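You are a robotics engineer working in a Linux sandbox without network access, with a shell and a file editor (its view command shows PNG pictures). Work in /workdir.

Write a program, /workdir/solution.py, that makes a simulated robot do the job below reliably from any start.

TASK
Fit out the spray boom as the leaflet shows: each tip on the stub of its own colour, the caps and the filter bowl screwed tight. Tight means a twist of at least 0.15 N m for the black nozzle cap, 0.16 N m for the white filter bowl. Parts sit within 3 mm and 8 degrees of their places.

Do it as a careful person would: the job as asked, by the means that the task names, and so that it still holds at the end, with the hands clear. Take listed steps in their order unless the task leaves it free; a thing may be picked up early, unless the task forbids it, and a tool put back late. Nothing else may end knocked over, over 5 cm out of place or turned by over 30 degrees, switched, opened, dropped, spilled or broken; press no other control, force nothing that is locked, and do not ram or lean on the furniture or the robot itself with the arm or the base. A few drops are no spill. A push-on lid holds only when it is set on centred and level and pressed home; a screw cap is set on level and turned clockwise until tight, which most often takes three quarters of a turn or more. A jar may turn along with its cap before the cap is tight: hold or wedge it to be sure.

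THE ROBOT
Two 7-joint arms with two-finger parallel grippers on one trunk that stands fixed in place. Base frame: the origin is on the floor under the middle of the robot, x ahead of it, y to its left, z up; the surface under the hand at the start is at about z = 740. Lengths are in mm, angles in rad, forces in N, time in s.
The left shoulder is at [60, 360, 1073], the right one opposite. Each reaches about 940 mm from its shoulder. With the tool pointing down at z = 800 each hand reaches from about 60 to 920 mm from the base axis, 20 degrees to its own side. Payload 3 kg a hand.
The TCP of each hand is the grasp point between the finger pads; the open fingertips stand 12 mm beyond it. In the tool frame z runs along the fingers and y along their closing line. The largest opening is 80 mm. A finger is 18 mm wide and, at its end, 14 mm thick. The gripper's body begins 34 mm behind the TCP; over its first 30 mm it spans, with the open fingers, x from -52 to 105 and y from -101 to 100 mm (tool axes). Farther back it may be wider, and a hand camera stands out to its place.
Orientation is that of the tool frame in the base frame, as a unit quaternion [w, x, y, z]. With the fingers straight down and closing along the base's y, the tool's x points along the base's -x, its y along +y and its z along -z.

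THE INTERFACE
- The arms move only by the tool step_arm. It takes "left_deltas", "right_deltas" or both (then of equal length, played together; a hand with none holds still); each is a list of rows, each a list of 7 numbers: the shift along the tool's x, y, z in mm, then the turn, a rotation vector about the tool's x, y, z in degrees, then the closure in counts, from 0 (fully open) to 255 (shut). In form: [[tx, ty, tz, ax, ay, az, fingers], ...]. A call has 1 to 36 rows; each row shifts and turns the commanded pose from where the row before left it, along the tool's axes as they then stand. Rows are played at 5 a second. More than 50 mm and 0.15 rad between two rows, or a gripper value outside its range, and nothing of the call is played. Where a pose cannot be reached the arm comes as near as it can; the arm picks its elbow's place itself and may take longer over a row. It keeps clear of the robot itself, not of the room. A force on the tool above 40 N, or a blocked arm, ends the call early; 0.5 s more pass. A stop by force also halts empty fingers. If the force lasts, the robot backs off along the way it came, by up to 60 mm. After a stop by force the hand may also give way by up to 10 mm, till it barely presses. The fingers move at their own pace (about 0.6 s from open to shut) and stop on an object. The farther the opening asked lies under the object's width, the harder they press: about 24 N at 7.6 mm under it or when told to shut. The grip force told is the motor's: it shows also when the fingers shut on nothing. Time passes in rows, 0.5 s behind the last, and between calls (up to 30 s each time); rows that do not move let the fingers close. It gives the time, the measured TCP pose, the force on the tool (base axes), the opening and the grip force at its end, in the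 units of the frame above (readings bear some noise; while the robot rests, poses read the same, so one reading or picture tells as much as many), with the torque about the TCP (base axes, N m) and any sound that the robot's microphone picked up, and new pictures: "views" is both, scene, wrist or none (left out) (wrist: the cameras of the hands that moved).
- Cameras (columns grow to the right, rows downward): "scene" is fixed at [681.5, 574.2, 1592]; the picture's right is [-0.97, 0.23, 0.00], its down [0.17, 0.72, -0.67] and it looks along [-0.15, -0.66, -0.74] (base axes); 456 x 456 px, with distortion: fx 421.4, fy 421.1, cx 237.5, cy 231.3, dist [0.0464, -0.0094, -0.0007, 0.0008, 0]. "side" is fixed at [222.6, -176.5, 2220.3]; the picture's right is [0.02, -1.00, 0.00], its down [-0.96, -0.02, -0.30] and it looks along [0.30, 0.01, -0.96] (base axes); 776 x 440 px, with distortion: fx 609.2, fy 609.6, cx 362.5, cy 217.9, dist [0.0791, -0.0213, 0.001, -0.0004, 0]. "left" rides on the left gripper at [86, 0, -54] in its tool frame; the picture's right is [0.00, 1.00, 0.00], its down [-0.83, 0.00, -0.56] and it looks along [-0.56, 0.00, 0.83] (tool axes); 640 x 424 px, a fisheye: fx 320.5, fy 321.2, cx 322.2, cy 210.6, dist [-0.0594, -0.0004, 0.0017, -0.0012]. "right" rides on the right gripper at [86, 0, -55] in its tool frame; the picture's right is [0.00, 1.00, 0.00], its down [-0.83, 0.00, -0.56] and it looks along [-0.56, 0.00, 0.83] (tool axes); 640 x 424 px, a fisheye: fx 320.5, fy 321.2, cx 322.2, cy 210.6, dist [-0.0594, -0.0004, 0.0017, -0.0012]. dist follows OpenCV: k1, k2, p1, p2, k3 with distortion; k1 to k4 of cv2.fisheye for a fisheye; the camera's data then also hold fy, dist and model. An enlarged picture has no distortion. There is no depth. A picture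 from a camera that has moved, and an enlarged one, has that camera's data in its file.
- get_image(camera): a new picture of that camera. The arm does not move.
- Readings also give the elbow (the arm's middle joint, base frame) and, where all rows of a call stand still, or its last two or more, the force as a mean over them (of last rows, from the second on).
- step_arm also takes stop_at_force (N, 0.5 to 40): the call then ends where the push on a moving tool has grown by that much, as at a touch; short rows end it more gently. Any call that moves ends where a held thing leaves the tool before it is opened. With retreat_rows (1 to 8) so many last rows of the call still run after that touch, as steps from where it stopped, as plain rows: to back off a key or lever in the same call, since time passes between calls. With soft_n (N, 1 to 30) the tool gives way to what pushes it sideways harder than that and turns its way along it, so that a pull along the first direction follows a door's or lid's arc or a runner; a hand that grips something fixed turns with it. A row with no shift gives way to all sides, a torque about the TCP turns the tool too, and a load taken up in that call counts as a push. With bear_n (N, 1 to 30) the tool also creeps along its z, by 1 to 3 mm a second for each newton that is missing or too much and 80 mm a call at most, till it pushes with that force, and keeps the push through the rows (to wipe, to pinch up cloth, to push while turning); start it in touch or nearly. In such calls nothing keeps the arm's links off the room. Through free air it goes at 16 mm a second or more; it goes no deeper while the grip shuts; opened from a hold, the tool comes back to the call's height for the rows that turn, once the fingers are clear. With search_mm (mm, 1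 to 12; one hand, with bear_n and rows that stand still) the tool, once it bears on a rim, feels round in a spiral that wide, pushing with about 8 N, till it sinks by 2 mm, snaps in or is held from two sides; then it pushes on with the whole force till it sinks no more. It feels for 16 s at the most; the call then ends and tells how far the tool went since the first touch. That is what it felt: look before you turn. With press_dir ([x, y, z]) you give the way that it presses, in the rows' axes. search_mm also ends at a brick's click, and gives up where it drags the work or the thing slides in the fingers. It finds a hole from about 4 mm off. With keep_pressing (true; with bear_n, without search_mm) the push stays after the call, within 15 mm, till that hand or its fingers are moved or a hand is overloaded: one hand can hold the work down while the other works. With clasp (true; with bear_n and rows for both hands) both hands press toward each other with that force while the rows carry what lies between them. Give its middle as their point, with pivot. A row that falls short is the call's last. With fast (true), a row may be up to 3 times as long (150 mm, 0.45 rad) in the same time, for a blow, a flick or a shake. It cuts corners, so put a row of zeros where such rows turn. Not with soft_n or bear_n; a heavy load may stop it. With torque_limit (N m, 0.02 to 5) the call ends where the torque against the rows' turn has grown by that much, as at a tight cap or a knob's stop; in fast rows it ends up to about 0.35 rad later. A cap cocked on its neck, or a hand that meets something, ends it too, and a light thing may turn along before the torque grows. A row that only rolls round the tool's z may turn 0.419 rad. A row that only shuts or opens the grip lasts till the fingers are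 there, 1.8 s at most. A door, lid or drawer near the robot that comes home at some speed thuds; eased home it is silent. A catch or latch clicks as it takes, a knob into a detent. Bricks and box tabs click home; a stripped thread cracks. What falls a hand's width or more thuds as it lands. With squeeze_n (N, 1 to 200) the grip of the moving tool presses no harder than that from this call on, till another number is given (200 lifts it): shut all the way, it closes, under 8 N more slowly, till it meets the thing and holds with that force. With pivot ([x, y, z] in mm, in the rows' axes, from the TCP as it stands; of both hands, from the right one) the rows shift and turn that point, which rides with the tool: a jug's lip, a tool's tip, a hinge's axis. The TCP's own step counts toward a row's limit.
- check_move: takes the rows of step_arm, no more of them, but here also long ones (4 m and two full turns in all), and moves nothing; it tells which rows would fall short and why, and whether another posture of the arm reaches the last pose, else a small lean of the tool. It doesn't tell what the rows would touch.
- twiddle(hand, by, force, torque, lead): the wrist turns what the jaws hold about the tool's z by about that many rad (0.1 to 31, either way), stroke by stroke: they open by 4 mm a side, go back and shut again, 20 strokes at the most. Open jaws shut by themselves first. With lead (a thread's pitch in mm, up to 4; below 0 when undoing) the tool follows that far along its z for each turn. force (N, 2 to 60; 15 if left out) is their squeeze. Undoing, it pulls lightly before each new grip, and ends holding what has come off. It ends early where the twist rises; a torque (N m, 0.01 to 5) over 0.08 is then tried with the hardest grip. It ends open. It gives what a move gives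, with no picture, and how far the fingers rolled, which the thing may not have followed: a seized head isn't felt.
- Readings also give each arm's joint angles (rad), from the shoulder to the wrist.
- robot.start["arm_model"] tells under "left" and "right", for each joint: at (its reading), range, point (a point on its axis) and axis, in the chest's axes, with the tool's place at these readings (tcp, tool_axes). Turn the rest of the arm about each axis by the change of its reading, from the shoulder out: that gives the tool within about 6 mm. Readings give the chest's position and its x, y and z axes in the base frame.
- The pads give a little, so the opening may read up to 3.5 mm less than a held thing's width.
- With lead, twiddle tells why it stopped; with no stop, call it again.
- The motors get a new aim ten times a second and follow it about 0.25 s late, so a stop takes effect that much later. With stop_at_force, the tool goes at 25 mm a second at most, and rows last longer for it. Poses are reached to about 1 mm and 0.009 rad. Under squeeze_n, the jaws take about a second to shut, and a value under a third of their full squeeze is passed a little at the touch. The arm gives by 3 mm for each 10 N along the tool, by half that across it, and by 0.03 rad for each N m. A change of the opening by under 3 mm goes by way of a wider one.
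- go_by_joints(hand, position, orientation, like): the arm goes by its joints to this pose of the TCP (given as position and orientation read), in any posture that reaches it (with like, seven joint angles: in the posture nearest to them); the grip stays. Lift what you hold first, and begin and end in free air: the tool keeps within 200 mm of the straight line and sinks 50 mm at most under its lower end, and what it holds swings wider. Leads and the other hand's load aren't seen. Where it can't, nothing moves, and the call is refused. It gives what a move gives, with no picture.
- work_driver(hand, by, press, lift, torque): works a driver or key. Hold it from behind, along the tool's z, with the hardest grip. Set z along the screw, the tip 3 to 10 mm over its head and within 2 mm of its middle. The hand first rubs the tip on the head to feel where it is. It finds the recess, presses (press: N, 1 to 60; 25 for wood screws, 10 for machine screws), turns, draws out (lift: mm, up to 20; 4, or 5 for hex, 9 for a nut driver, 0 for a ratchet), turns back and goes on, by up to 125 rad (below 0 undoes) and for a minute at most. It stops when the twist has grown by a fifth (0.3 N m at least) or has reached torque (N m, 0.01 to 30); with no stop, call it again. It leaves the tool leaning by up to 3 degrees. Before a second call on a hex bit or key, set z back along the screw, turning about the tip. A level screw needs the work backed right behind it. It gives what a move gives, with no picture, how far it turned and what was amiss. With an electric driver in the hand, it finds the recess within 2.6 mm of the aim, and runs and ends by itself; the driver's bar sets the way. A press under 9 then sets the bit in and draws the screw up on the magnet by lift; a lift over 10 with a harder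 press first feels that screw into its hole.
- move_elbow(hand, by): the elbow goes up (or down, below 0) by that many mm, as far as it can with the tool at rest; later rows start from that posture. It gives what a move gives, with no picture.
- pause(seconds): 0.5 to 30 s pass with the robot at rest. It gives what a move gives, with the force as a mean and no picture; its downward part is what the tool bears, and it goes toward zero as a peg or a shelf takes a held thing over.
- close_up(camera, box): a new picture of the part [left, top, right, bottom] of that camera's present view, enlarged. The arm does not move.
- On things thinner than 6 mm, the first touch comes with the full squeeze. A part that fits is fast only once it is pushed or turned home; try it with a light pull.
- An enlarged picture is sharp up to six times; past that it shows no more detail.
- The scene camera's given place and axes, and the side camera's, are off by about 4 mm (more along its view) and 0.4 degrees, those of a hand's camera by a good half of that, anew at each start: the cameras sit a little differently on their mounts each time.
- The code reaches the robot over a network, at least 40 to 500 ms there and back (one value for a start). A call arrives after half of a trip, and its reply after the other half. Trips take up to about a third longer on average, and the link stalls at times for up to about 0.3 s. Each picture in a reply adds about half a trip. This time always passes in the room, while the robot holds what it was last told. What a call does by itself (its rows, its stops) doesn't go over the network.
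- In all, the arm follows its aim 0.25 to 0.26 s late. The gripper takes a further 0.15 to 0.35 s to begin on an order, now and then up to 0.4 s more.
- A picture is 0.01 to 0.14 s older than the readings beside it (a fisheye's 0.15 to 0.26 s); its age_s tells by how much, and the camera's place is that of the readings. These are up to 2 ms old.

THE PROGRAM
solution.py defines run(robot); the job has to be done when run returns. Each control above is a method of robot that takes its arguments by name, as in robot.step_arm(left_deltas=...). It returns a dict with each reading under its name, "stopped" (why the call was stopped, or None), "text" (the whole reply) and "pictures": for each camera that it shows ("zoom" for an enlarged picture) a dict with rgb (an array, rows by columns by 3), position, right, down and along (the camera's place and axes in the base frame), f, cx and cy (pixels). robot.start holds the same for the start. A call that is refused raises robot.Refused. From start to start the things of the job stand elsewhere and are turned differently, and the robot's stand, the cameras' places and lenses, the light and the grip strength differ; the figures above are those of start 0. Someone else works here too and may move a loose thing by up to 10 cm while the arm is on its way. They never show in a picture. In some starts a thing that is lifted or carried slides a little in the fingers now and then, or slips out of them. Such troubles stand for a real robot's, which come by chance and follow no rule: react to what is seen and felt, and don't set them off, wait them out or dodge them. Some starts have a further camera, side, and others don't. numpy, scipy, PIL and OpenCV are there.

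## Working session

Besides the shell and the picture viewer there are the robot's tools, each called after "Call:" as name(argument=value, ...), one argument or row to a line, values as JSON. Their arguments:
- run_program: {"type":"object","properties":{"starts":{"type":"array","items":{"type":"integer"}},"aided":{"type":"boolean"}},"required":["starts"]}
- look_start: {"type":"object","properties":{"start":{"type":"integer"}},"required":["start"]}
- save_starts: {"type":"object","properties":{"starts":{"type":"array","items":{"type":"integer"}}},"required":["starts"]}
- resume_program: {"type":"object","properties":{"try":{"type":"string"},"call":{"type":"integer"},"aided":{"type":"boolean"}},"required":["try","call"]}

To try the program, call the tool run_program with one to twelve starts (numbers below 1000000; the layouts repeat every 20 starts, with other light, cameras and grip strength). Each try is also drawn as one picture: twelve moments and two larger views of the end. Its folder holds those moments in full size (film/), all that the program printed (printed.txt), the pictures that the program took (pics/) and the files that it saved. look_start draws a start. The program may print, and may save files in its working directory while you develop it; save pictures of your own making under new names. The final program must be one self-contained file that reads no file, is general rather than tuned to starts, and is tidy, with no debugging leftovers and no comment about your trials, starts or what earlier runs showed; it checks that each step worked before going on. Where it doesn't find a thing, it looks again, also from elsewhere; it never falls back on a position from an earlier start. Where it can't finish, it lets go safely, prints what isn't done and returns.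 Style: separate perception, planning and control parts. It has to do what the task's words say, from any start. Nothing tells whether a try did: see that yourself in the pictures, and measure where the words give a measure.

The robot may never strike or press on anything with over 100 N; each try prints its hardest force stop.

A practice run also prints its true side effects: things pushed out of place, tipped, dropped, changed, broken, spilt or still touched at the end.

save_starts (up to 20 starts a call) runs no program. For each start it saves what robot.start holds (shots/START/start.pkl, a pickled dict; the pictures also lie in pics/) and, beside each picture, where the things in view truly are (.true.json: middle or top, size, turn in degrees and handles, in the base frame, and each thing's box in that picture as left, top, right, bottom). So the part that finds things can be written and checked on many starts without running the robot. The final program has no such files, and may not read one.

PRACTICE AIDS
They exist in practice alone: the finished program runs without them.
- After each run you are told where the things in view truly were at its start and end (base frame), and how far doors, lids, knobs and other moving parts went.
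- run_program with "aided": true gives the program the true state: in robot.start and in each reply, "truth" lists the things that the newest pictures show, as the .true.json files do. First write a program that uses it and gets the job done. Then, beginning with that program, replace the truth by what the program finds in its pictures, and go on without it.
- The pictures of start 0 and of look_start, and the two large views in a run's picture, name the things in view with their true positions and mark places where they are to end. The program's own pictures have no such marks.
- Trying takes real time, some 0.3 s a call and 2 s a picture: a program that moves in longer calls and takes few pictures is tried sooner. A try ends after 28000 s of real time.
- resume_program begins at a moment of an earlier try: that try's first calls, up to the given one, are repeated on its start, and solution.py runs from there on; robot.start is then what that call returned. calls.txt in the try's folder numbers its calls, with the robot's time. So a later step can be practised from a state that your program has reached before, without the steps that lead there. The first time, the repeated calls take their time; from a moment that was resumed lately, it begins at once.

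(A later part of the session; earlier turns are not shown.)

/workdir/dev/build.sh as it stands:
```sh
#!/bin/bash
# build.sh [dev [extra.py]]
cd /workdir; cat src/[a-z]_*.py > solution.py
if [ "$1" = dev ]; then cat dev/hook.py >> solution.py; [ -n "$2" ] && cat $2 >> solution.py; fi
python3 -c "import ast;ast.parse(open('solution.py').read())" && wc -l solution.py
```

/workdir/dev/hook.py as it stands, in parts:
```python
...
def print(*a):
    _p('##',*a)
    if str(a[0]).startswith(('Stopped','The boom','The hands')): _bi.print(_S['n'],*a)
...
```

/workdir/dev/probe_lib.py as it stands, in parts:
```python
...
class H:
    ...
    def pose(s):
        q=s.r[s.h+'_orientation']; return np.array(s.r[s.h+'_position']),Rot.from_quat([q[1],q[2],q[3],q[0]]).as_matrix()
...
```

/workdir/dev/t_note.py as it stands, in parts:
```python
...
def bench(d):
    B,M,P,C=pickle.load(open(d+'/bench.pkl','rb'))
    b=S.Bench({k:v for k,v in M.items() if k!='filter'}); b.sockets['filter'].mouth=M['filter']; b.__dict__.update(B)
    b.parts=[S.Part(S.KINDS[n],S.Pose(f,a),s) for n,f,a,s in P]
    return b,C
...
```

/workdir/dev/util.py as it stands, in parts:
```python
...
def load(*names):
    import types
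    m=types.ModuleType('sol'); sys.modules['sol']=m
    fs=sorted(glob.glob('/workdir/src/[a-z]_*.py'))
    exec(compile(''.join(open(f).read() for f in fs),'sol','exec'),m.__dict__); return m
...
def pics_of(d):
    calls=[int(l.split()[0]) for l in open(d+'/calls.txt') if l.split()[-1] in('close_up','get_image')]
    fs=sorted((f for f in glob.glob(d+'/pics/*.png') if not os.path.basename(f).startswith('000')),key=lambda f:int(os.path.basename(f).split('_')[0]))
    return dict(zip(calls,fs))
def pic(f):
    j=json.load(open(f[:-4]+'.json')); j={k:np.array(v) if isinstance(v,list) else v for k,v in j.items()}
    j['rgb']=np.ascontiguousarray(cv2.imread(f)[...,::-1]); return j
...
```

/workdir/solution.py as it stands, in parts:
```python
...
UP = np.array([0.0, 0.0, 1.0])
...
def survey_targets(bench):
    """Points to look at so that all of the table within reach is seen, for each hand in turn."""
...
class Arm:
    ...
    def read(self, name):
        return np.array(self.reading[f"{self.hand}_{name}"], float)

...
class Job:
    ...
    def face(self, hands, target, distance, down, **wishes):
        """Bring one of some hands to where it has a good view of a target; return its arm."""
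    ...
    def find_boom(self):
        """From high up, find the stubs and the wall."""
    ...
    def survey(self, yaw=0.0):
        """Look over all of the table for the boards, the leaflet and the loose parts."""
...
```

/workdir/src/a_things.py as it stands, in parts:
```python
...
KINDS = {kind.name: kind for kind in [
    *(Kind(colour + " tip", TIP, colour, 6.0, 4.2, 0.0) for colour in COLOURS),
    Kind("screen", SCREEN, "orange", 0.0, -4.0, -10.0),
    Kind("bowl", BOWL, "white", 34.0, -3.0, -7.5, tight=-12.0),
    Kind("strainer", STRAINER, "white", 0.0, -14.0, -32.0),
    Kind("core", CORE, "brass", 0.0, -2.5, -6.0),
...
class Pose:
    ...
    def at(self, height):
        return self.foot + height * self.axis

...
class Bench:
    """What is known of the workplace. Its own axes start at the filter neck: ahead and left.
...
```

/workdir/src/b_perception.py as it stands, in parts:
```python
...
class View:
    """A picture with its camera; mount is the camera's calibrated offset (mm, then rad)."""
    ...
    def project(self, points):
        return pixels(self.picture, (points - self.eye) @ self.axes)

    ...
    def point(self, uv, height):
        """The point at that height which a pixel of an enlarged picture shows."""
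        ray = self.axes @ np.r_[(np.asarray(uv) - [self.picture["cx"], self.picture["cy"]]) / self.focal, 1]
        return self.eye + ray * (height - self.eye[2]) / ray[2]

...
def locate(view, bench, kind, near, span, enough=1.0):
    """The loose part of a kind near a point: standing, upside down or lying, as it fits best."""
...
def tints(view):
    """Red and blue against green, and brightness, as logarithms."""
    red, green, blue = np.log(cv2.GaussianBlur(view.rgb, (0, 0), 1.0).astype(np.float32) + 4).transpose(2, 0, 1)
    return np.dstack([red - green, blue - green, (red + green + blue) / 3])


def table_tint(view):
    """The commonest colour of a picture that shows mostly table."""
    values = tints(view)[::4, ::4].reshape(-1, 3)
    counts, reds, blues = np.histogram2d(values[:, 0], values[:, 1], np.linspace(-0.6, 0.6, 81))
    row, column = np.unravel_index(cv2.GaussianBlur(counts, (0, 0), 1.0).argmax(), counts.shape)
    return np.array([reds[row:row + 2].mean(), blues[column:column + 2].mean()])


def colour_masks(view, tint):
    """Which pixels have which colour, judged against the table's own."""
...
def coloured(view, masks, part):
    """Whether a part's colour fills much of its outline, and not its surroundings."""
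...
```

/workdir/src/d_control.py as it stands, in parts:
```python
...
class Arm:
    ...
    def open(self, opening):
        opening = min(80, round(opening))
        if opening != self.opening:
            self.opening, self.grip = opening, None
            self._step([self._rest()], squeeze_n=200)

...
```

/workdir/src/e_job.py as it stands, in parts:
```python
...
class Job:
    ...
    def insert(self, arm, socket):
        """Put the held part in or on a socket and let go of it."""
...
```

View /workdir/runs/027_start41/film.png

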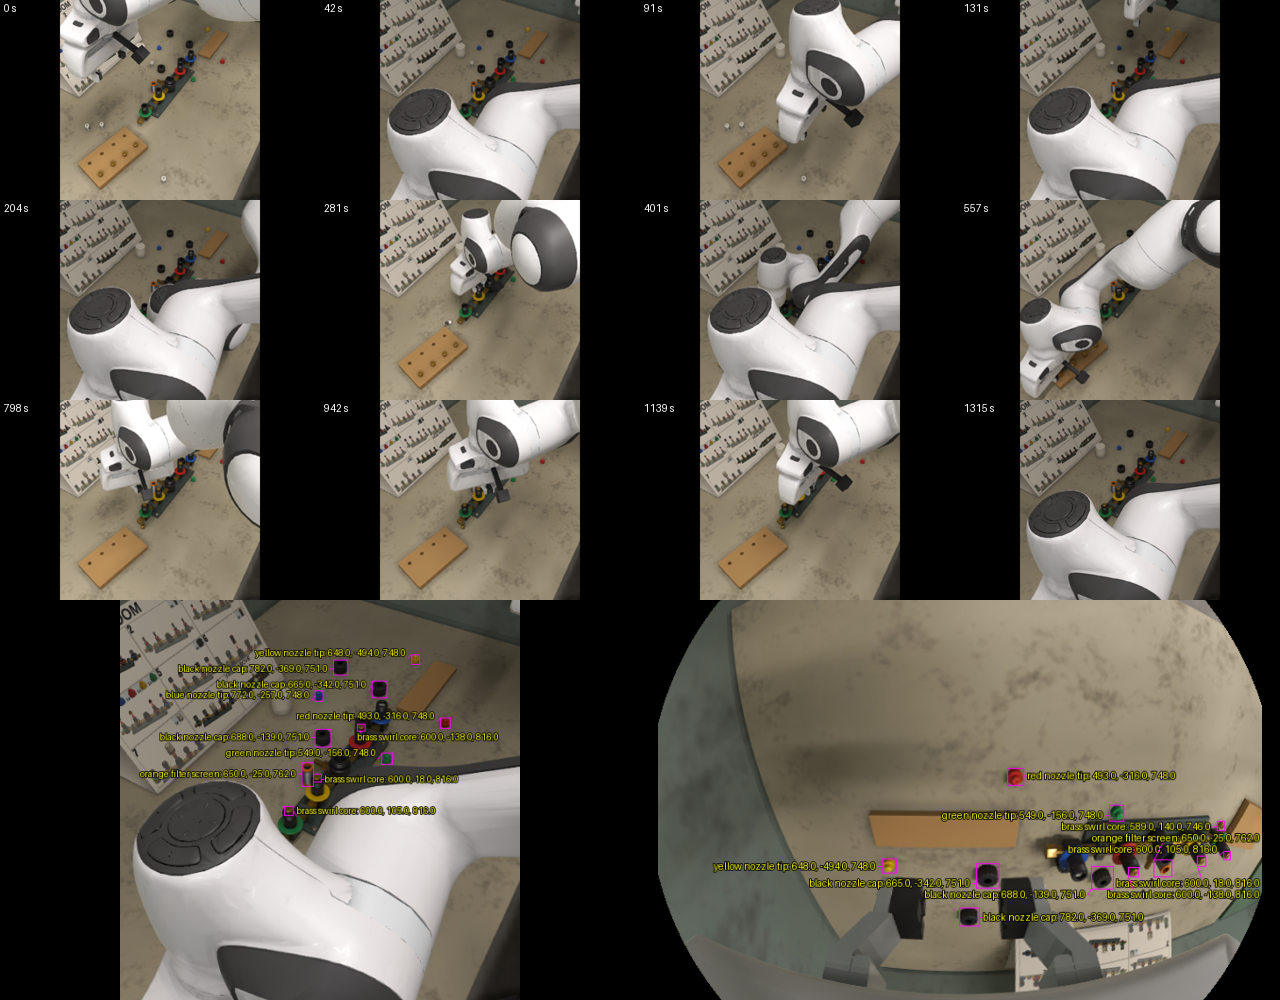

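View /workdir/runs/027_start42/film.png

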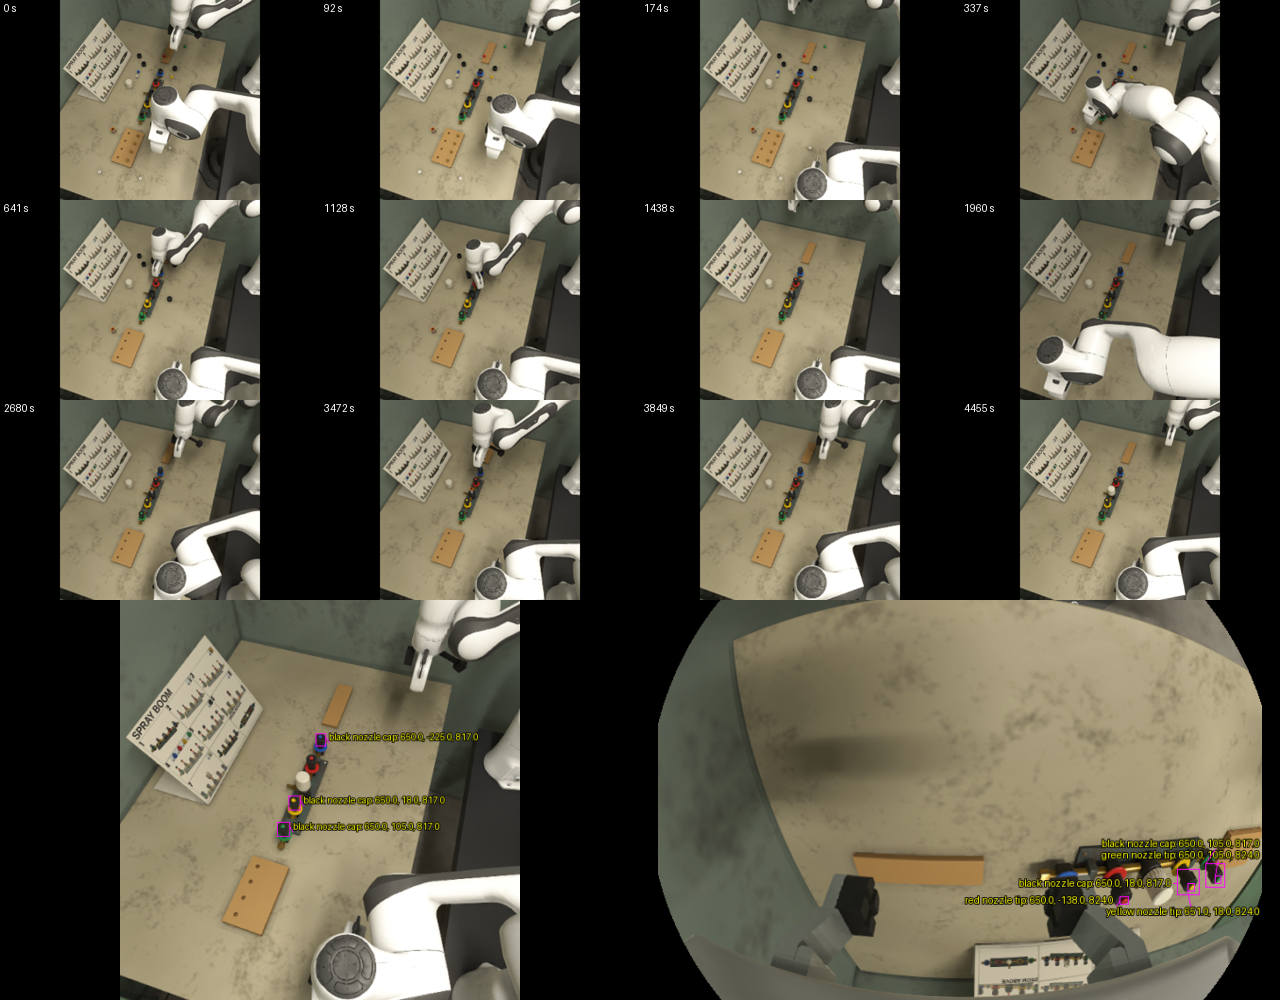

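```bash
cd /workdir; ls runs/027_start42 | head; ls runs/027_start42/pics | wc -l; ls runs/027_start41/pics | wc -l; head -c 1500 runs/027_start42/calls.txt; echo; cat dev/util.py; cat dev/resume.py; cat dev/mont.py
```

```text
calls.txt
film
film.png
pics
printed.txt
solution.py
1280
276
1 1.7 s step_arm
2 3.1 s step_arm
3 3.2 s close_up
4 3.4 s close_up
5 3.8 s get_image
6 4.0 s close_up
7 4.2 s close_up
8 4.7 s get_image
9 8.3 s step_arm
10 8.4 s check_move
11 11.2 s step_arm
12 11.3 s close_up
13 11.5 s check_move
14 14.5 s step_arm
15 14.6 s close_up
16 14.8 s check_move
17 17.8 s step_arm
18 17.9 s close_up
19 18.1 s check_move
20 20.5 s step_arm
21 20.6 s close_up
22 20.8 s check_move
23 23.6 s step_arm
24 23.7 s close_up
25 23.9 s check_move
26 27.5 s step_arm
27 27.6 s close_up
28 27.8 s check_move
29 31.6 s step_arm
30 31.7 s close_up
31 31.9 s check_move
32 35.9 s step_arm
33 36.0 s close_up
34 36.2 s check_move
35 39.4 s step_arm
36 39.5 s close_up
37 43.2 s step_arm
38 43.3 s check_move
39 46.9 s step_arm
40 47.0 s close_up
41 47.2 s check_move
42 50.2 s step_arm
43 50.3 s close_up
44 50.5 s check_move
45 53.5 s step_arm
46 53.6 s close_up
47 53.8 s check_move
48 56.4 s step_arm
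49 56.4 s close_up
50 56.6 s check_move
51 59.4 s step_arm
52 59.5 s close_up
53 59.7 s check_move
54 63.3 s step_arm
55 63.5 s close_up
56 63.6 s check_move
57 67.4 s step_arm
58 67.5 s close_up
59 67.7 s check_move
60 71.7 s step_arm
61 71.8 s close_up
62 72.0 s check_move
63 75.2 s step_arm
64 75.3 s close_up
65 86.2 s check_move
66 89.2 s step_arm
67 89.3 s close_up
68 89.5 s check_move
69 92.1 s step_arm
70 92.2 s close_up
71 92.5 s check_move
72 95.1 s step_arm
73 95.2 s close_up
74 95.4 s check_move
75 98.0 s step_arm
76 99.0 s step_arm
77 99.1 s close_up
78 99.3 s 
import sys,pickle,time,glob,re,json,os
import numpy as np,cv2
np.set_printoptions(precision=2,suppress=True,linewidth=170)
def load(*names):
    import types
    m=types.ModuleType('sol'); sys.modules['sol']=m
    fs=sorted(glob.glob('/workdir/src/[a-z]_*.py'))
    exec(compile(''.join(open(f).read() for f in fs),'sol','exec'),m.__dict__); return m
def tile(ims,cols,w):
    ims=[cv2.resize(i,(w,int(w*i.shape[0]/i.shape[1])),interpolation=cv2.INTER_AREA) for i in ims]
    H=max(i.shape[0] for i in ims); ims=[np.pad(i,((0,H-i.shape[0]),(0,0),(0,0))) for i in ims]
    while len(ims)%cols: ims.append(ims[0]*0)
    return np.vstack([np.hstack(ims[i:i+cols]) for i in range(0,len(ims),cols)])
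def draw(v,X,txt='',col=(255,255,0),im=None):
    if im is None: im=v.rgb[...,::-1].copy()
    for u in v.project(X):
        if 0<=u[0]<639 and 0<=u[1]<639: cv2.circle(im,(int(u[0]*16),int(u[1]*16)),18,col,-1,cv2.LINE_AA,4)
    cv2.putText(im,txt,(5,30),0,1,(0,255,255),2)
    return im
def truth(n):
    T={}
    for f in glob.glob(f'/workdir/shots/{n%20}/pics/*.true.json'):
        for t in json.load(open(f))['things']: T[(t['name'],*t['centre'])]=t
    return list(T.values())
def pics_of(d):
    calls=[int(l.split()[0]) for l in open(d+'/calls.txt') if l.split()[-1] in('close_up','get_image')]
    fs=sorted((f for f in glob.glob(d+'/pics/*.png') if not os.path.basename(f).startswith('000')),key=lambda f:int(os.path.basename(f).split('_')[0]))
    return dict(zip(calls,fs))
def pic(f):
    j=json.load(open(f[:-4]+'.json')); j={k:np.array(v) if isinstance(v,list) else v for k,v in j.items()}
    j['rgb']=np.ascontiguousarray(cv2.imread(f)[...,::-1]); return j
def fitted_views(S,d,kinds):
    P=pics_of(d); B=pickle.load(open(d+'/bench.pkl','rb')); hand='left'
    for l in open(d+'/log.txt'):
        if not l.startswith('['): continue
        b=l[l.index(']')+1:].strip(); n=int(l[1:5])
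        if b.startswith('plan'): hand=b.split()[1]
        m=re.match(r'fitted (.*) (\w+) rise (\S+) score (\S+)(.*)',b)
        if m and m.group(1).split()[-1] in kinds:
            so=S.Socket(m.group(2),S.NECK if m.group(2)=='filter' else S.STUB,B[1][m.group(2)])
            mount,tint=B[3][hand]; t=re.search(r'tilt (\d+)',b)
            yield n,S.View(pic(P[n]),mount),tint,S.KINDS[m.group(1)],so,float(m.group(3)),float(m.group(4)),int(t.group(1)) if t else -1

def _restore(robot,d,upto):
    import re
    n=int(re.findall(r'start(\d+)',d)[0])
    st=_pk.load(open(f'/workdir/shots/{n%20}/start.pkl','rb'))
    post={h:st[h+'_joint angles'] for h in SHOULDERS}
    robot.start=dict(robot.start); robot.start['pictures']=st['pictures']
    job=Job(robot)
    B,M,P,C=_pk.load(open(f'/workdir/runs/{d}/bench.pkl','rb'))
    b=job.bench=Bench({k:v for k,v in M.items() if k!='filter'}); b.sockets['filter'].mouth=M['filter']; b.__dict__.update(B)
    b.parts=[Part(KINDS[n],Pose(f,a),s) for n,f,a,s in P]
    for h,a in job.arms.items(): a.mount,a.tint=C[h]; a.posture=list(map(float,post[h]))
    for l in open(f'/workdir/runs/{d}/log.txt'):
        if not l.startswith('[') or int(l[1:5])>upto: continue
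        t=l[l.index(']')+1:].strip()
        m=re.match(r'## Fitted: (.*) on the (\w+)',t)
        if m: b.sockets[m.group(2)].fitted.add(KINDS[m.group(1)]); job.todo.remove(m.groups())
        if t.startswith('sight'): job.active=t.split()[2]
        if t.startswith('plan'): last=np.array(re.search(r'pick \[(.*?)\]',t).group(1).split(),float)
        if t.startswith('picked'): b.parts=[p for p in b.parts if np.linalg.norm((p.middle-last)[:2])>18]
    b.parts=[p for p in b.parts if job.loose(p.kind.name)]
    return job
import sys,cv2,numpy as np
# mont.py out cols w files...
out,cols,w=sys.argv[1],int(sys.argv[2]),int(sys.argv[3]); ims=[]
for f in sys.argv[4:]:
    im=cv2.imread(f); h=int(im.shape[0]*w/im.shape[1]); im=cv2.resize(im,(w,h),interpolation=cv2.INTER_AREA if w<im.shape[1] else cv2.INTER_CUBIC)
    cv2.putText(im,f.split('/')[-1][:-4],(3,14),0,.5,(0,255,255),1); ims.append(im)
H=max(i.shape[0] for i in ims)
ims=[np.pad(i,((0,H-i.shape[0]),(0,0),(0,0))) for i in ims]
while len(ims)%cols: ims.append(np.zeros_like(ims[0]))
cv2.imwrite(out,np.vstack([np.hstack(ims[i:i+cols]) for i in range(0,len(ims),cols)]))
```

```bash
cd /workdir; head -30 runs/027_start42/printed.txt; python3 - <<'E'
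import sys; sys.path.insert(0,'dev')
from util import *
d='runs/027_start42'
P=pics_of(d); T={int(l.split()[0]):float(l.split()[1]) for l in open(d+'/calls.txt')}
ks=[k for k in P if 1330<T[k]<1640]
print([(k,T[k],os.path.basename(P[k])) for k in ks][:60])
E
```

```text
Fitted: strainer on the blue socket
Fitted: strainer on the red socket
Fitted: strainer on the green socket
Fitted: strainer on the yellow socket
Fitted: core on the green socket
Fitted: core on the yellow socket
Trouble: the core has left the fingers
Fitted: core on the red socket
The core catches on the blue socket
Fitted: core on the blue socket
Fitted: red tip on the red socket
Fitted: yellow tip on the yellow socket
Fitted: blue tip on the blue socket
Fitted: green tip on the green socket
Fitted: cap on the blue socket
Fitted: cap on the green socket
Fitted: cap on the red socket
Fitted: cap on the yellow socket
Fitted: screen on the filter socket
The bowl is not where it was
The bowl is not where it was
Looking for: bowl
The bowl is not where it was
Looking for: bowl
The bowl is not where it was
Looking for: bowl
The bowl is not where it was
Looking for: bowl
The bowl is not where it was
Looking for: bowl
[(630, 1334.9, '684_zoom.png'), (633, 1337.7, '687_zoom.png'), (636, 1348.9, '690_zoom.png'), (639, 1351.8, '693_zoom.png'), (643, 1365.7, '698_zoom.png'), (646, 1368.6, '701_zoom.png'), (649, 1371.5, '704_zoom.png'), (652, 1374.5, '707_zoom.png'), (656, 1378.5, '711_zoom.png'), (659, 1381.4, '714_zoom.png'), (662, 1384.0, '717_zoom.png'), (665, 1386.9, '720_zoom.png'), (668, 1390.0, '723_zoom.png'), (672, 1396.7, '727_zoom.png'), (675, 1399.7, '730_zoom.png'), (678, 1402.7, '733_zoom.png'), (681, 1405.7, '736_zoom.png'), (684, 1408.7, '739_zoom.png'), (687, 1411.7, '742_zoom.png'), (690, 1414.5,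 '745_zoom.png'), (693, 1417.6, '748_zoom.png'), (696, 1420.6, '751_zoom.png'), (699, 1441.9, '755_zoom.png'), (702, 1444.8, '758_zoom.png'), (706, 1461.1, '762_zoom.png'), (709, 1464.1, '765_zoom.png'), (712, 1467.1, '768_zoom.png'), (715, 1470.1, '771_zoom.png'), (718, 1473.2, '774_zoom.png'), (721, 1476.2, '777_zoom.png'), (724, 1478.8, '780_zoom.png'), (727, 1481.8, '783_zoom.png'), (730, 1484.8, '786_zoom.png'), (734, 1491.5, '790_zoom.png'), (737, 1494.5, '793_zoom.png'), (740, 1497.5, '796_zoom.png'), (743, 1500.6, '799_zoom.png'), (746, 1503.6, '802_zoom.png'), (750, 1507.7, '806_zoom.png'), (753, 1510.5, '809_zoom.png'), (756, 1513.5, '812_zoom.png'), (759, 1516.5, '816_zoom.png'), (762, 1538.3, '819_zoom.png'), (765, 1541.2, '822_zoom.png'), (769, 1557.8, '826_zoom.png'), (772, 1560.8, '829_zoom.png'), (775, 1563.8, '832_zoom.png'), (778, 1566.8, '835_zoom.png'), (781, 1569.8, '838_zoom.png'), (784, 1572.8, '841_zoom.png'), (787, 1575.4, '844_zoom.png'), (790, 1578.4, '847_zoom.png'), (793, 1581.4, '850_zoom.png'), (797, 1588.0, '854_zoom.png'), (800, 1591.0, '857_zoom.png'), (803, 1594.0, '861_zoom.png'), (806, 1597.0, '864_zoom.png'), (809, 1600.0, '867_zoom.png'), (812, 1603.0, '870_zoom.png'), (815, 1605.8, '873_zoom.png')]
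```

```bash
cd /workdir; p=runs/027_start42/pics; python3 dev/mont.py /tmp/a.png 3 420 $p/684_zoom.png $p/687_zoom.png $p/690_zoom.png $p/693_zoom.png $p/755_zoom.png $p/758_zoom.png $p/819_zoom.png $p/822_zoom.png $p/739_zoom.png
```

```text
(no output)
```

View /tmp/a.png

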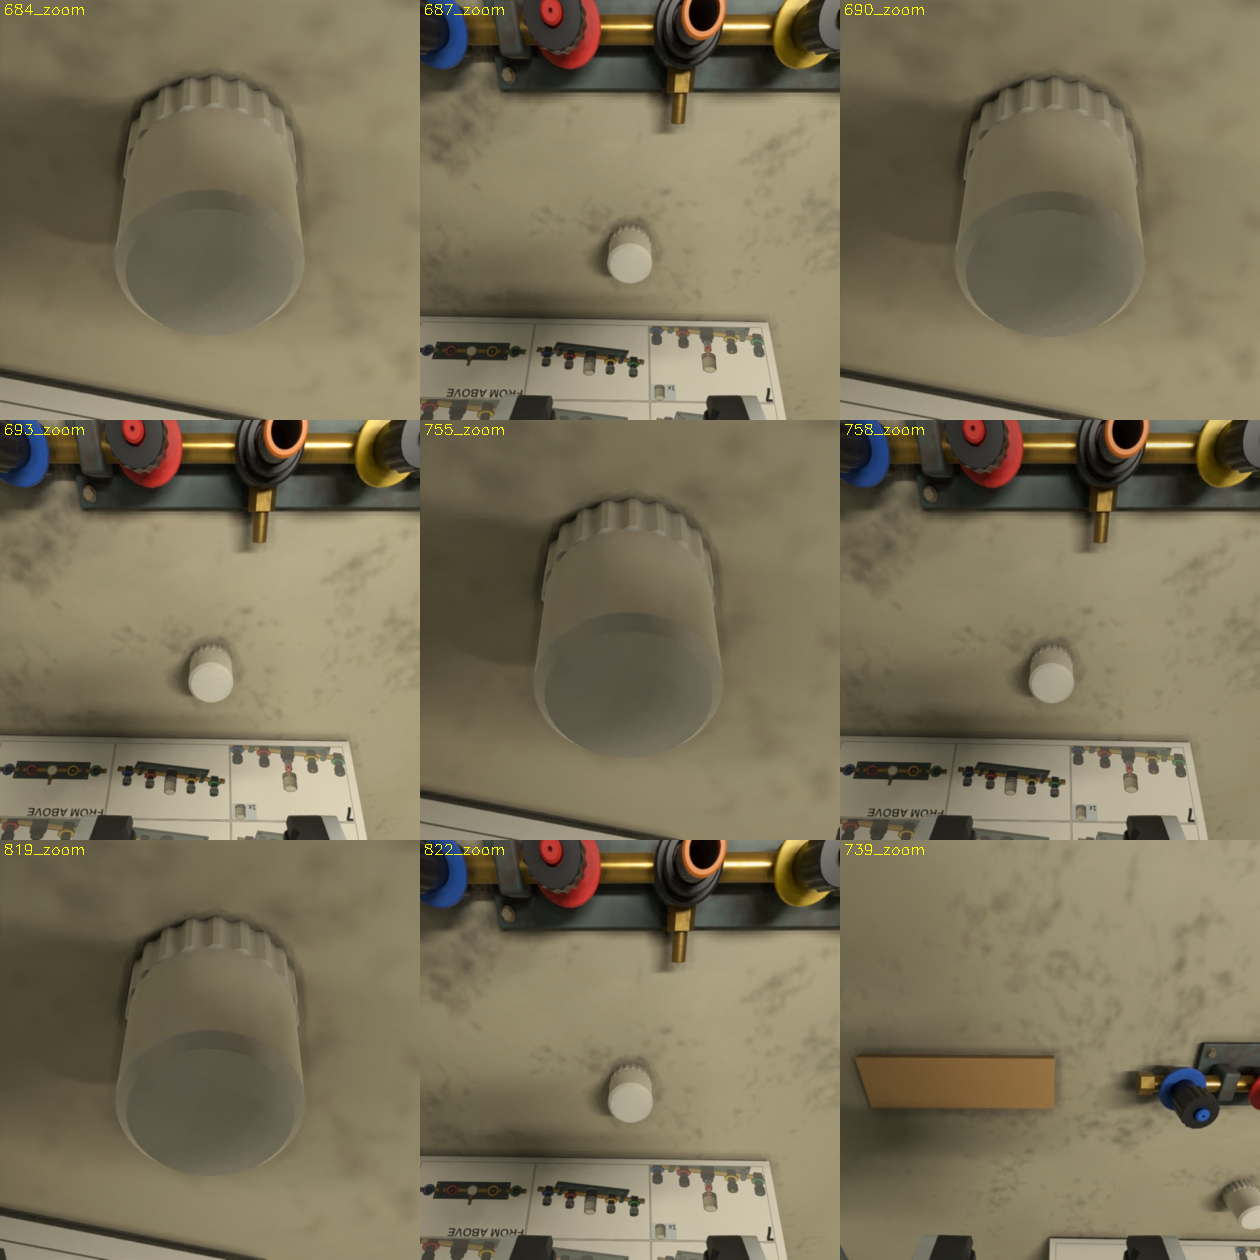

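```bash
cd /workdir; cat > dev/t_bowl.py <<'E'
import sys; sys.path.insert(0,'dev')
from util import *
S=load()
d='runs/027_start42/pics/'
b=S.Bench({c:np.array([650.,y,816]) for c,y in zip(S.COLOURS,(105,18,-138,-225))})
v0=S.View(pic(sorted(glob.glob(d+'00[3-5]_zoom.png'))[0])); tint=S.table_tint(v0); print(tint)
for n in (684,690,755,819):
    v=S.View(pic(d+f'{n}_zoom.png')); near=v.point((320,320),765)
    p=S.locate(v,b,S.KINDS['bowl'],near,9); m=S.colour_masks(v,tint)
    t=S.tints(v); uv=v.project(p.pose.at(50)).astype(int)
    print(n,p.middle,p.pose.lean,p.score,S.coloured(v,m,p),t[uv[1],uv[0]]-np.r_[tint,np.median(t[...,2])], np.median(t.reshape(-1,3),0)-np.r_[tint,0])
E
python3 dev/t_bowl.py; head -3 runs/026_start20/moves.txt; grep -h "survey wall" runs/026*/log.txt | cut -c1-100
```

```text
[ 0.07 -0.25]
684 [817.21 -97.23 765.  ] 0.0 0.5755876302719116 False [-0.02  0.04 -0.25] [ 0.01 -0.    4.77]
690 [817.25 -97.11 765.  ] 0.0 0.6035751104354858 False [-0.03  0.03 -0.25] [ 0.01 -0.    4.73]
755 [817.56 -97.39 765.  ] 0.0 0.5618817210197449 False [-0.02  0.03 -0.26] [ 0.01 -0.    4.67]
819 [817.3  -97.28 765.  ] 0.0 0.5901482701301575 False [-0.03  0.05 -0.23] [ 0.01 -0.    4.65]
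1 step_arm right 4 [479.4, -330.9, 1150.0] [0.026, -0.435, 0.037, 2.313, 0.017, 1.264, 0.054] [1.2, -358.0, 1394.4] 79.9 [0.01, 0.0, 0.0] 
2 step_arm left 4 [479.7, 199.8, 1151.5] [0.234, -0.349, 0.115, 2.231, 0.042, 1.257, 0.33] [25.8, 356.2, 1396.4] 79.9 [-0.01, -0.04, -0.01] 
9 step_arm left 12 [391.0, 449.2, 999.9] [-0.03, -0.565, -0.246, 2.803, -0.168, 0.897, -0.134] [-43.1, 380.2, 1382.3] 79.9 [0.0, -0.01, 0.01] 
[ 138 p 42    178s   317r] survey wall -626.0 leaf (array([916.63, -74.42, 744.  ]), array([ 1.  , -
[ 119 p 42    146s   266r] survey wall -626.0 leaf (array([960.52,   3.2 , 744.  ]), array([1.  , 0.
[ 119 p 42    156s   291r] survey wall -626.0 leaf (array([ 866.12, -270.13,  744.  ]), array([ 1., 
[ 129 p 42    176s   298r] survey wall -626.0 leaf (array([836.29,  -4.65, 744.  ]), array([ 1.  , -
[ 126 p 42    159s   290r] survey wall -634.0 leaf (array([ 862.21, -115.58,  744.  ]), array([1., 0
[ 123 p 42    152s   293r] survey wall -626.0 leaf (array([888.2 , -11.12, 744.  ]), array([ 0.99, -
[ 145 p 42    174s   291r] survey wall -626.0 leaf (array([841.02, -41.04, 744.  ]), array([0.99, 0.
[ 125 p 42    160s   296r] survey wall -630.0 leaf (array([903.03, -71.5 , 744.  ]), array([ 1.  , -
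[ 128 p 42    207s   314r] survey wall -626.0 leaf (array([886.79, -67.22, 744.  ]), array([1.  , 0.
```

```bash
cd /workdir; cat > dev/elbow.py <<'E'
import sys,re,pickle,numpy as np,ast
for d in sys.argv[1:]:
    try: B,M,P,C=pickle.load(open(d+'/bench.pkl','rb'))
    except Exception: continue
    wall=M['filter'][1]+B['wall']
    R={'left':[],'right':[]}
    for l in open(d+'/moves.txt'):
        w=l.split(); L=[ast.literal_eval(x) for x in re.findall(r'\[.*?\]',l)[:3]]
        R[w[2]].append([int(w[0]),*L[0],*L[1],*L[2]])
    r=np.array(R['right']); l=np.array(R['left']); k=r[:,12].argmin()
    print(d,'wall %.0f'%wall,'R elbow min y %.0f at call %d'%(r[k,12],r[k,0]),r[k,11:14],'tcp',r[k,1:4],'j3 %.2f..%.2f'%(r[:,6].min(),r[:,6].max()),'| L j3 %.2f..%.2f'%(l[:,6].min(),l[:,6].max()),'zmin %.0f %.0f'%(r[:,13].min(),l[:,13].min()))
E
python3 dev/elbow.py runs/026_start* runs/023_start*; ls runs/027_start42/film
```

```text
runs/026_start20 wall -736 R elbow min y -512 at call 443 [ 285.5 -511.7 1254.1] tcp [ 615.8 -616.2  753.5] j3 -0.27..0.69 | L j3 -0.28..0.62 zmin 1124 1169
runs/026_start23 wall -686 R elbow min y -424 at call 118 [ 314.7 -424.1 1265. ] tcp [ 776.7 -557.2 1009.8] j3 -0.32..0.59 | L j3 -0.80..0.56 zmin 1109 1119
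runs/026_start28 wall -886 R elbow min y -509 at call 118 [ 285.7 -508.7 1250.7] tcp [ 729.  -755.6  997.8] j3 -0.20..0.79 | L j3 -0.63..0.51 zmin 1121 1170
runs/026_start29 wall -686 R elbow min y -434 at call 570 [ 360.6 -433.5 1186.2] tcp [ 757.6 -534.9  759.3] j3 -0.25..0.72 | L j3 -2.36..0.69 zmin 1132 1122
runs/026_start31 wall -794 R elbow min y -480 at call 457 [ 289.6 -479.5 1272.2] tcp [ 608.5 -387.7  757.8] j3 -0.33..0.70 | L j3 -0.32..0.66 zmin 1178 1169
runs/026_start32 wall -736 R elbow min y -466 at call 493 [ 349.3 -466.1 1186.8] tcp [ 744.7 -559.4  754. ] j3 -0.26..0.70 | L j3 -0.50..0.52 zmin 1115 1118
runs/026_start34 wall -686 R elbow min y -430 at call 636 [ 257.1 -430.4 1321. ] tcp [ 482.4 -564.   759.3] j3 -0.25..0.73 | L j3 -0.40..0.61 zmin 1143 1211
runs/026_start36 wall -739 R elbow min y -450 at call 124 [ 321.6 -450.3 1245.1] tcp [ 775.5 -609.2 1011.3] j3 -0.31..0.68 | L j3 -0.41..0.64 zmin 1125 1172
runs/026_start38 wall -736 R elbow min y -445 at call 126 [ 325.7 -444.6 1247.2] tcp [ 776.2 -606.7 1009.1] j3 -0.48..0.64 | L j3 -0.48..0.62 zmin 1128 1127
runs/023_start13 wall -694 R elbow min y -480 at call 449 [ 122.  -479.5 1369. ] tcp [ 480.3 -148.4  999.3] j3 -0.35..1.97 | L j3 -0.89..0.56 zmin 1080 1114
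runs/023_start15 wall -586 R elbow min y -412 at call 630 [ 135.5 -411.9 1387.8] tcp [ 482.1 -149.1  999. ] j3 -2.39..0.56 | L j3 -1.32..0.74 zmin 1133 1177
runs/023_start17 wall -686 R elbow min y -435 at call 447 [ 288.7 -434.6 1290. ] tcp [ 564.1 -560.9  754.3] j3 -0.27..0.69 | L j3 -0.95..2.05 zmin 1150 1090
runs/023_start2 wall -694 R elbow min y -438 at call 422 [ 288.1 -437.9 1292.7] tcp [ 564.9 -541.3  754.1] j3 -0.31..0.63 | L j3 -0.76..0.62 zmin 1136 1157
runs/023_start3 wall -690 R elbow min y -427 at call 134 [ 318.  -427.2 1266.1] tcp [ 774.8 -558.8 1013.3] j3 -0.64..0.65 | L j3 -0.41..2.04 zmin 1113 1134
runs/023_start4 wall -686 R elbow min y -429 at call 118 [ 313.9 -429.  1263.2] tcp [ 776.6 -554.9 1011.5] j3 -0.55..0.73 | L j3 -0.30..0.67 zmin 1127 1162
runs/023_start5 wall -736 R elbow min y -443 at call 118 [ 326.8 -442.9 1246.8] tcp [ 775.1 -605.  1011.4] j3 -0.37..0.65 | L j3 -0.32..0.71 zmin 1173 1158
runs/023_start8 wall -890 R elbow min y -515 at call 444 [ 345.1 -515.2 1119.5] tcp [ 791.8 -693.1  756.5] j3 -0.23..0.79 | L j3 -0.38..0.58 zmin 1119 1171
00_0s.png
01_92s.png
02_174s.png
03_337s.png
04_641s.png
05_1128s.png
06_1438s.png
07_1960s.png
08_2680s.png
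09_3472s.png
10_3849s.png
11_4455s.png
```

```bash
cd /workdir; grep -n go_by runs/027_start42/calls.txt | tr '\n' ' '; python3 - <<'E'
import sys; sys.path.insert(0,'dev')
from util import *
d='runs/027_start42'
P=pics_of(d); T={int(l.split()[0]):float(l.split()[1]) for l in open(d+'/calls.txt')}
rows=[]
for k,f in P.items():
    j=json.load(open(f[:-4]+'.json'))
    if j['position'][1]<-450 and k>620: rows.append((k,T[k],np.round(j['position']).tolist(),np.round(j['right'],2).tolist()))
for r in rows[:12]+rows[-8:]: print(r)
print(len(rows), min(r[2][1] for r in rows))
E
python3 dev/mont.py /tmp/a.png 3 420 runs/027_start42/film/0[6-9]*.png runs/027_start42/film/1*.png
```

```text
280:280 402.4 s go_by_joints 961:961 1836.4 s go_by_joints 1861:1861 3286.0 s go_by_joints 1889:1889 3336.6 s go_by_joints 2331:2331 3997.1 s go_by_joints 2371:2371 4057.8 s go_by_joints (678, 1402.7, [330.0, -548.0, 1068.0], [0.0, 1.0, 0.0])
(681, 1405.7, [521.0, -548.0, 1066.0], [0.0, 1.0, 0.0])
(696, 1420.6, [690.0, -549.0, 1066.0], [0.0, 1.0, 0.0])
(740, 1497.5, [331.0, -547.0, 1067.0], [0.0, 1.0, 0.0])
(743, 1500.6, [520.0, -548.0, 1066.0], [0.0, 1.0, 0.0])
(759, 1516.5, [691.0, -547.0, 1067.0], [0.0, 1.0, 0.0])
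(803, 1594.0, [332.0, -547.0, 1066.0], [0.0, 1.0, 0.0])
(806, 1597.0, [522.0, -546.0, 1066.0], [0.0, 1.0, 0.0])
(821, 1611.8, [690.0, -547.0, 1066.0], [0.0, 1.0, 0.0])
(865, 1684.8, [331.0, -547.0, 1066.0], [0.0, 1.0, 0.0])
(868, 1687.8, [521.0, -548.0, 1067.0], [0.0, 1.0, 0.0])
(883, 1702.4, [690.0, -547.0, 1066.0], [-0.0, 1.0, 0.0])
(2410, 4099.0, [521.0, -547.0, 1067.0], [0.0, 1.0, -0.0])
(2425, 4113.6, [689.0, -548.0, 1066.0], [0.0, 1.0, 0.01])
(2469, 4183.4, [331.0, -547.0, 1067.0], [0.0, 1.0, 0.0])
(2472, 4186.4, [522.0, -546.0, 1066.0], [0.0, 1.0, 0.0])
(2487, 4201.0, [690.0, -546.0, 1067.0], [0.0, 1.0, 0.0])
(2531, 4267.8, [332.0, -548.0, 1066.0], [0.0, 1.0, 0.0])
(2534, 4270.7, [520.0, -548.0, 1066.0], [0.0, 1.0, 0.0])
(2549, 4285.4, [690.0, -547.0, 1066.0], [0.0, 1.0, 0.0])
77 -549.0
```

View /tmp/a.png

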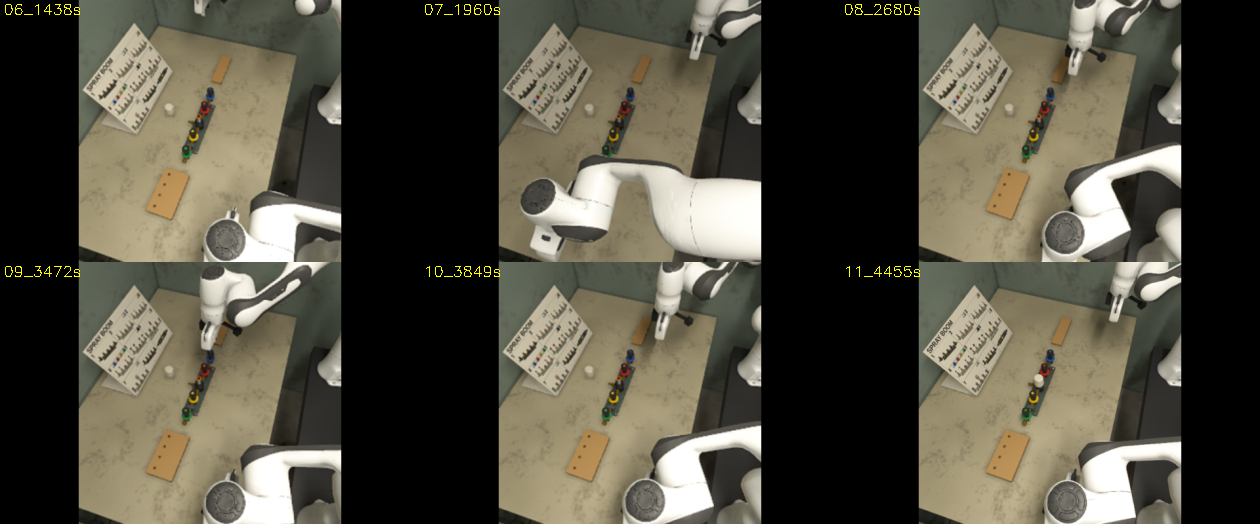

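```bash
cd /workdir; cp solution.py /tmp/solution_027.py; cat > dev/x_drift.py <<'E'

def _run(robot):
    job=Job(robot); job.find_boom(); job.survey()
    for k in range(22):
        for hand,target in survey_targets(job.bench):
            try: job.face({hand:(0,0)},target,355,-11)
            except Trouble as t: print('T',t)
        b=np.array([817.,-97,765])
        job.face({'right':(-13,0)},b,175,3); job.face({'right':(0,0)},b*[1,1,0]+740*UP,340,-11)
        print('round',k,*[(a.read('elbow').round().tolist(),a.read('joint angles').round(2).tolist()) for a in job.arms.values()])
E
dev/build.sh dev dev/x_drift.py
```

```text
1885 solution.py
```

Call:
run_program(
  starts=[42],
)

```text
start 42: the program ran to its end; ended at 1382 s after 897 calls; force stops 0; side effects: pressed on partition with the arm or base; picture: runs/028_start42/film.png
truly, at the start (base frame, mm): white nozzle strainer middle [450.0, 223.0, 753.0], turned -100.0 degrees; brass swirl core middle [638.0, 350.0, 766.0], turned -91.0 degrees; green nozzle tip middle [564.0, -542.0, 748.0], turned 84.0 degrees; white nozzle strainer middle [545.0, 410.0, 753.0], turned 90.0 degrees; brass swirl core middle [637.0, 304.0, 766.0], turned -91.0 degrees; yellow nozzle tip middle [577.0, -244.0, 748.0], turned 127.0 degrees; white nozzle strainer middle [748.0, 442.0, 753.0], turned -114.0 degrees; brass swirl core middle [636.0, 258.0, 766.0], turned -91.0 degrees; red nozzle tip middle [677.0, -397.0, 760.0], turned -92.0 degrees; white nozzle strainer middle [795.0, -172.0, 753.0], turned 153.0 degrees; brass swirl core middle [635.0, 212.0, 766.0], turned -91.0 degrees; blue nozzle tip middle [805.0, -219.0, 748.0], turned -111.0 degrees; orange filter screen middle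 [778.0, 223.0, 762.0], turned 154.0 degrees; black nozzle cap middle [576.0, -317.0, 751.0], turned 162.0 degrees; black nozzle cap middle [848.0, -350.0, 751.0], turned -87.0 degrees; black nozzle cap middle [540.0, -73.0, 751.0], turned 119.0 degrees
truly, at the end (base frame, mm): white nozzle strainer middle [450.0, 223.0, 753.0], turned -100.0 degrees; brass swirl core middle [638.0, 350.0, 766.0], turned -91.0 degrees; green nozzle tip middle [564.0, -542.0, 748.0], turned 84.0 degrees; white nozzle strainer middle [545.0, 410.0, 753.0], turned 90.0 degrees; brass swirl core middle [637.0, 304.0, 766.0], turned -91.0 degrees; yellow nozzle tip middle [577.0, -244.0, 748.0], turned 127.0 degrees; white nozzle strainer middle [748.0, 442.0, 753.0], turned -114.0 degrees; brass swirl core middle [636.0, 258.0, 766.0], turned -91.0 degrees; red nozzle tip middle [677.0, -397.0, 760.0], turned -92.0 degrees; white nozzle strainer middle [795.0, -172.0, 753.0], turned 153.0 degrees; brass swirl core middle [635.0, 212.0, 766.0], turned -91.0 degrees; blue nozzle tip middle [805.0, -219.0, 748.0], turned -111.0 degrees; orange filter screen middle [778.0, 223.0, 762.0], turned 154.0 degrees; black nozzle cap middle [576.0, -317.0, 751.0], turned 162.0 degrees; black nozzle cap middle [848.0, -350.0, 751.0], turned -87.0 degrees; black nozzle cap middle [540.0, -73.0, 751.0], turned 119.0 degrees
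end 897 calls 24 pics 1382 s 1086 real 48 cpu 307 MB
```

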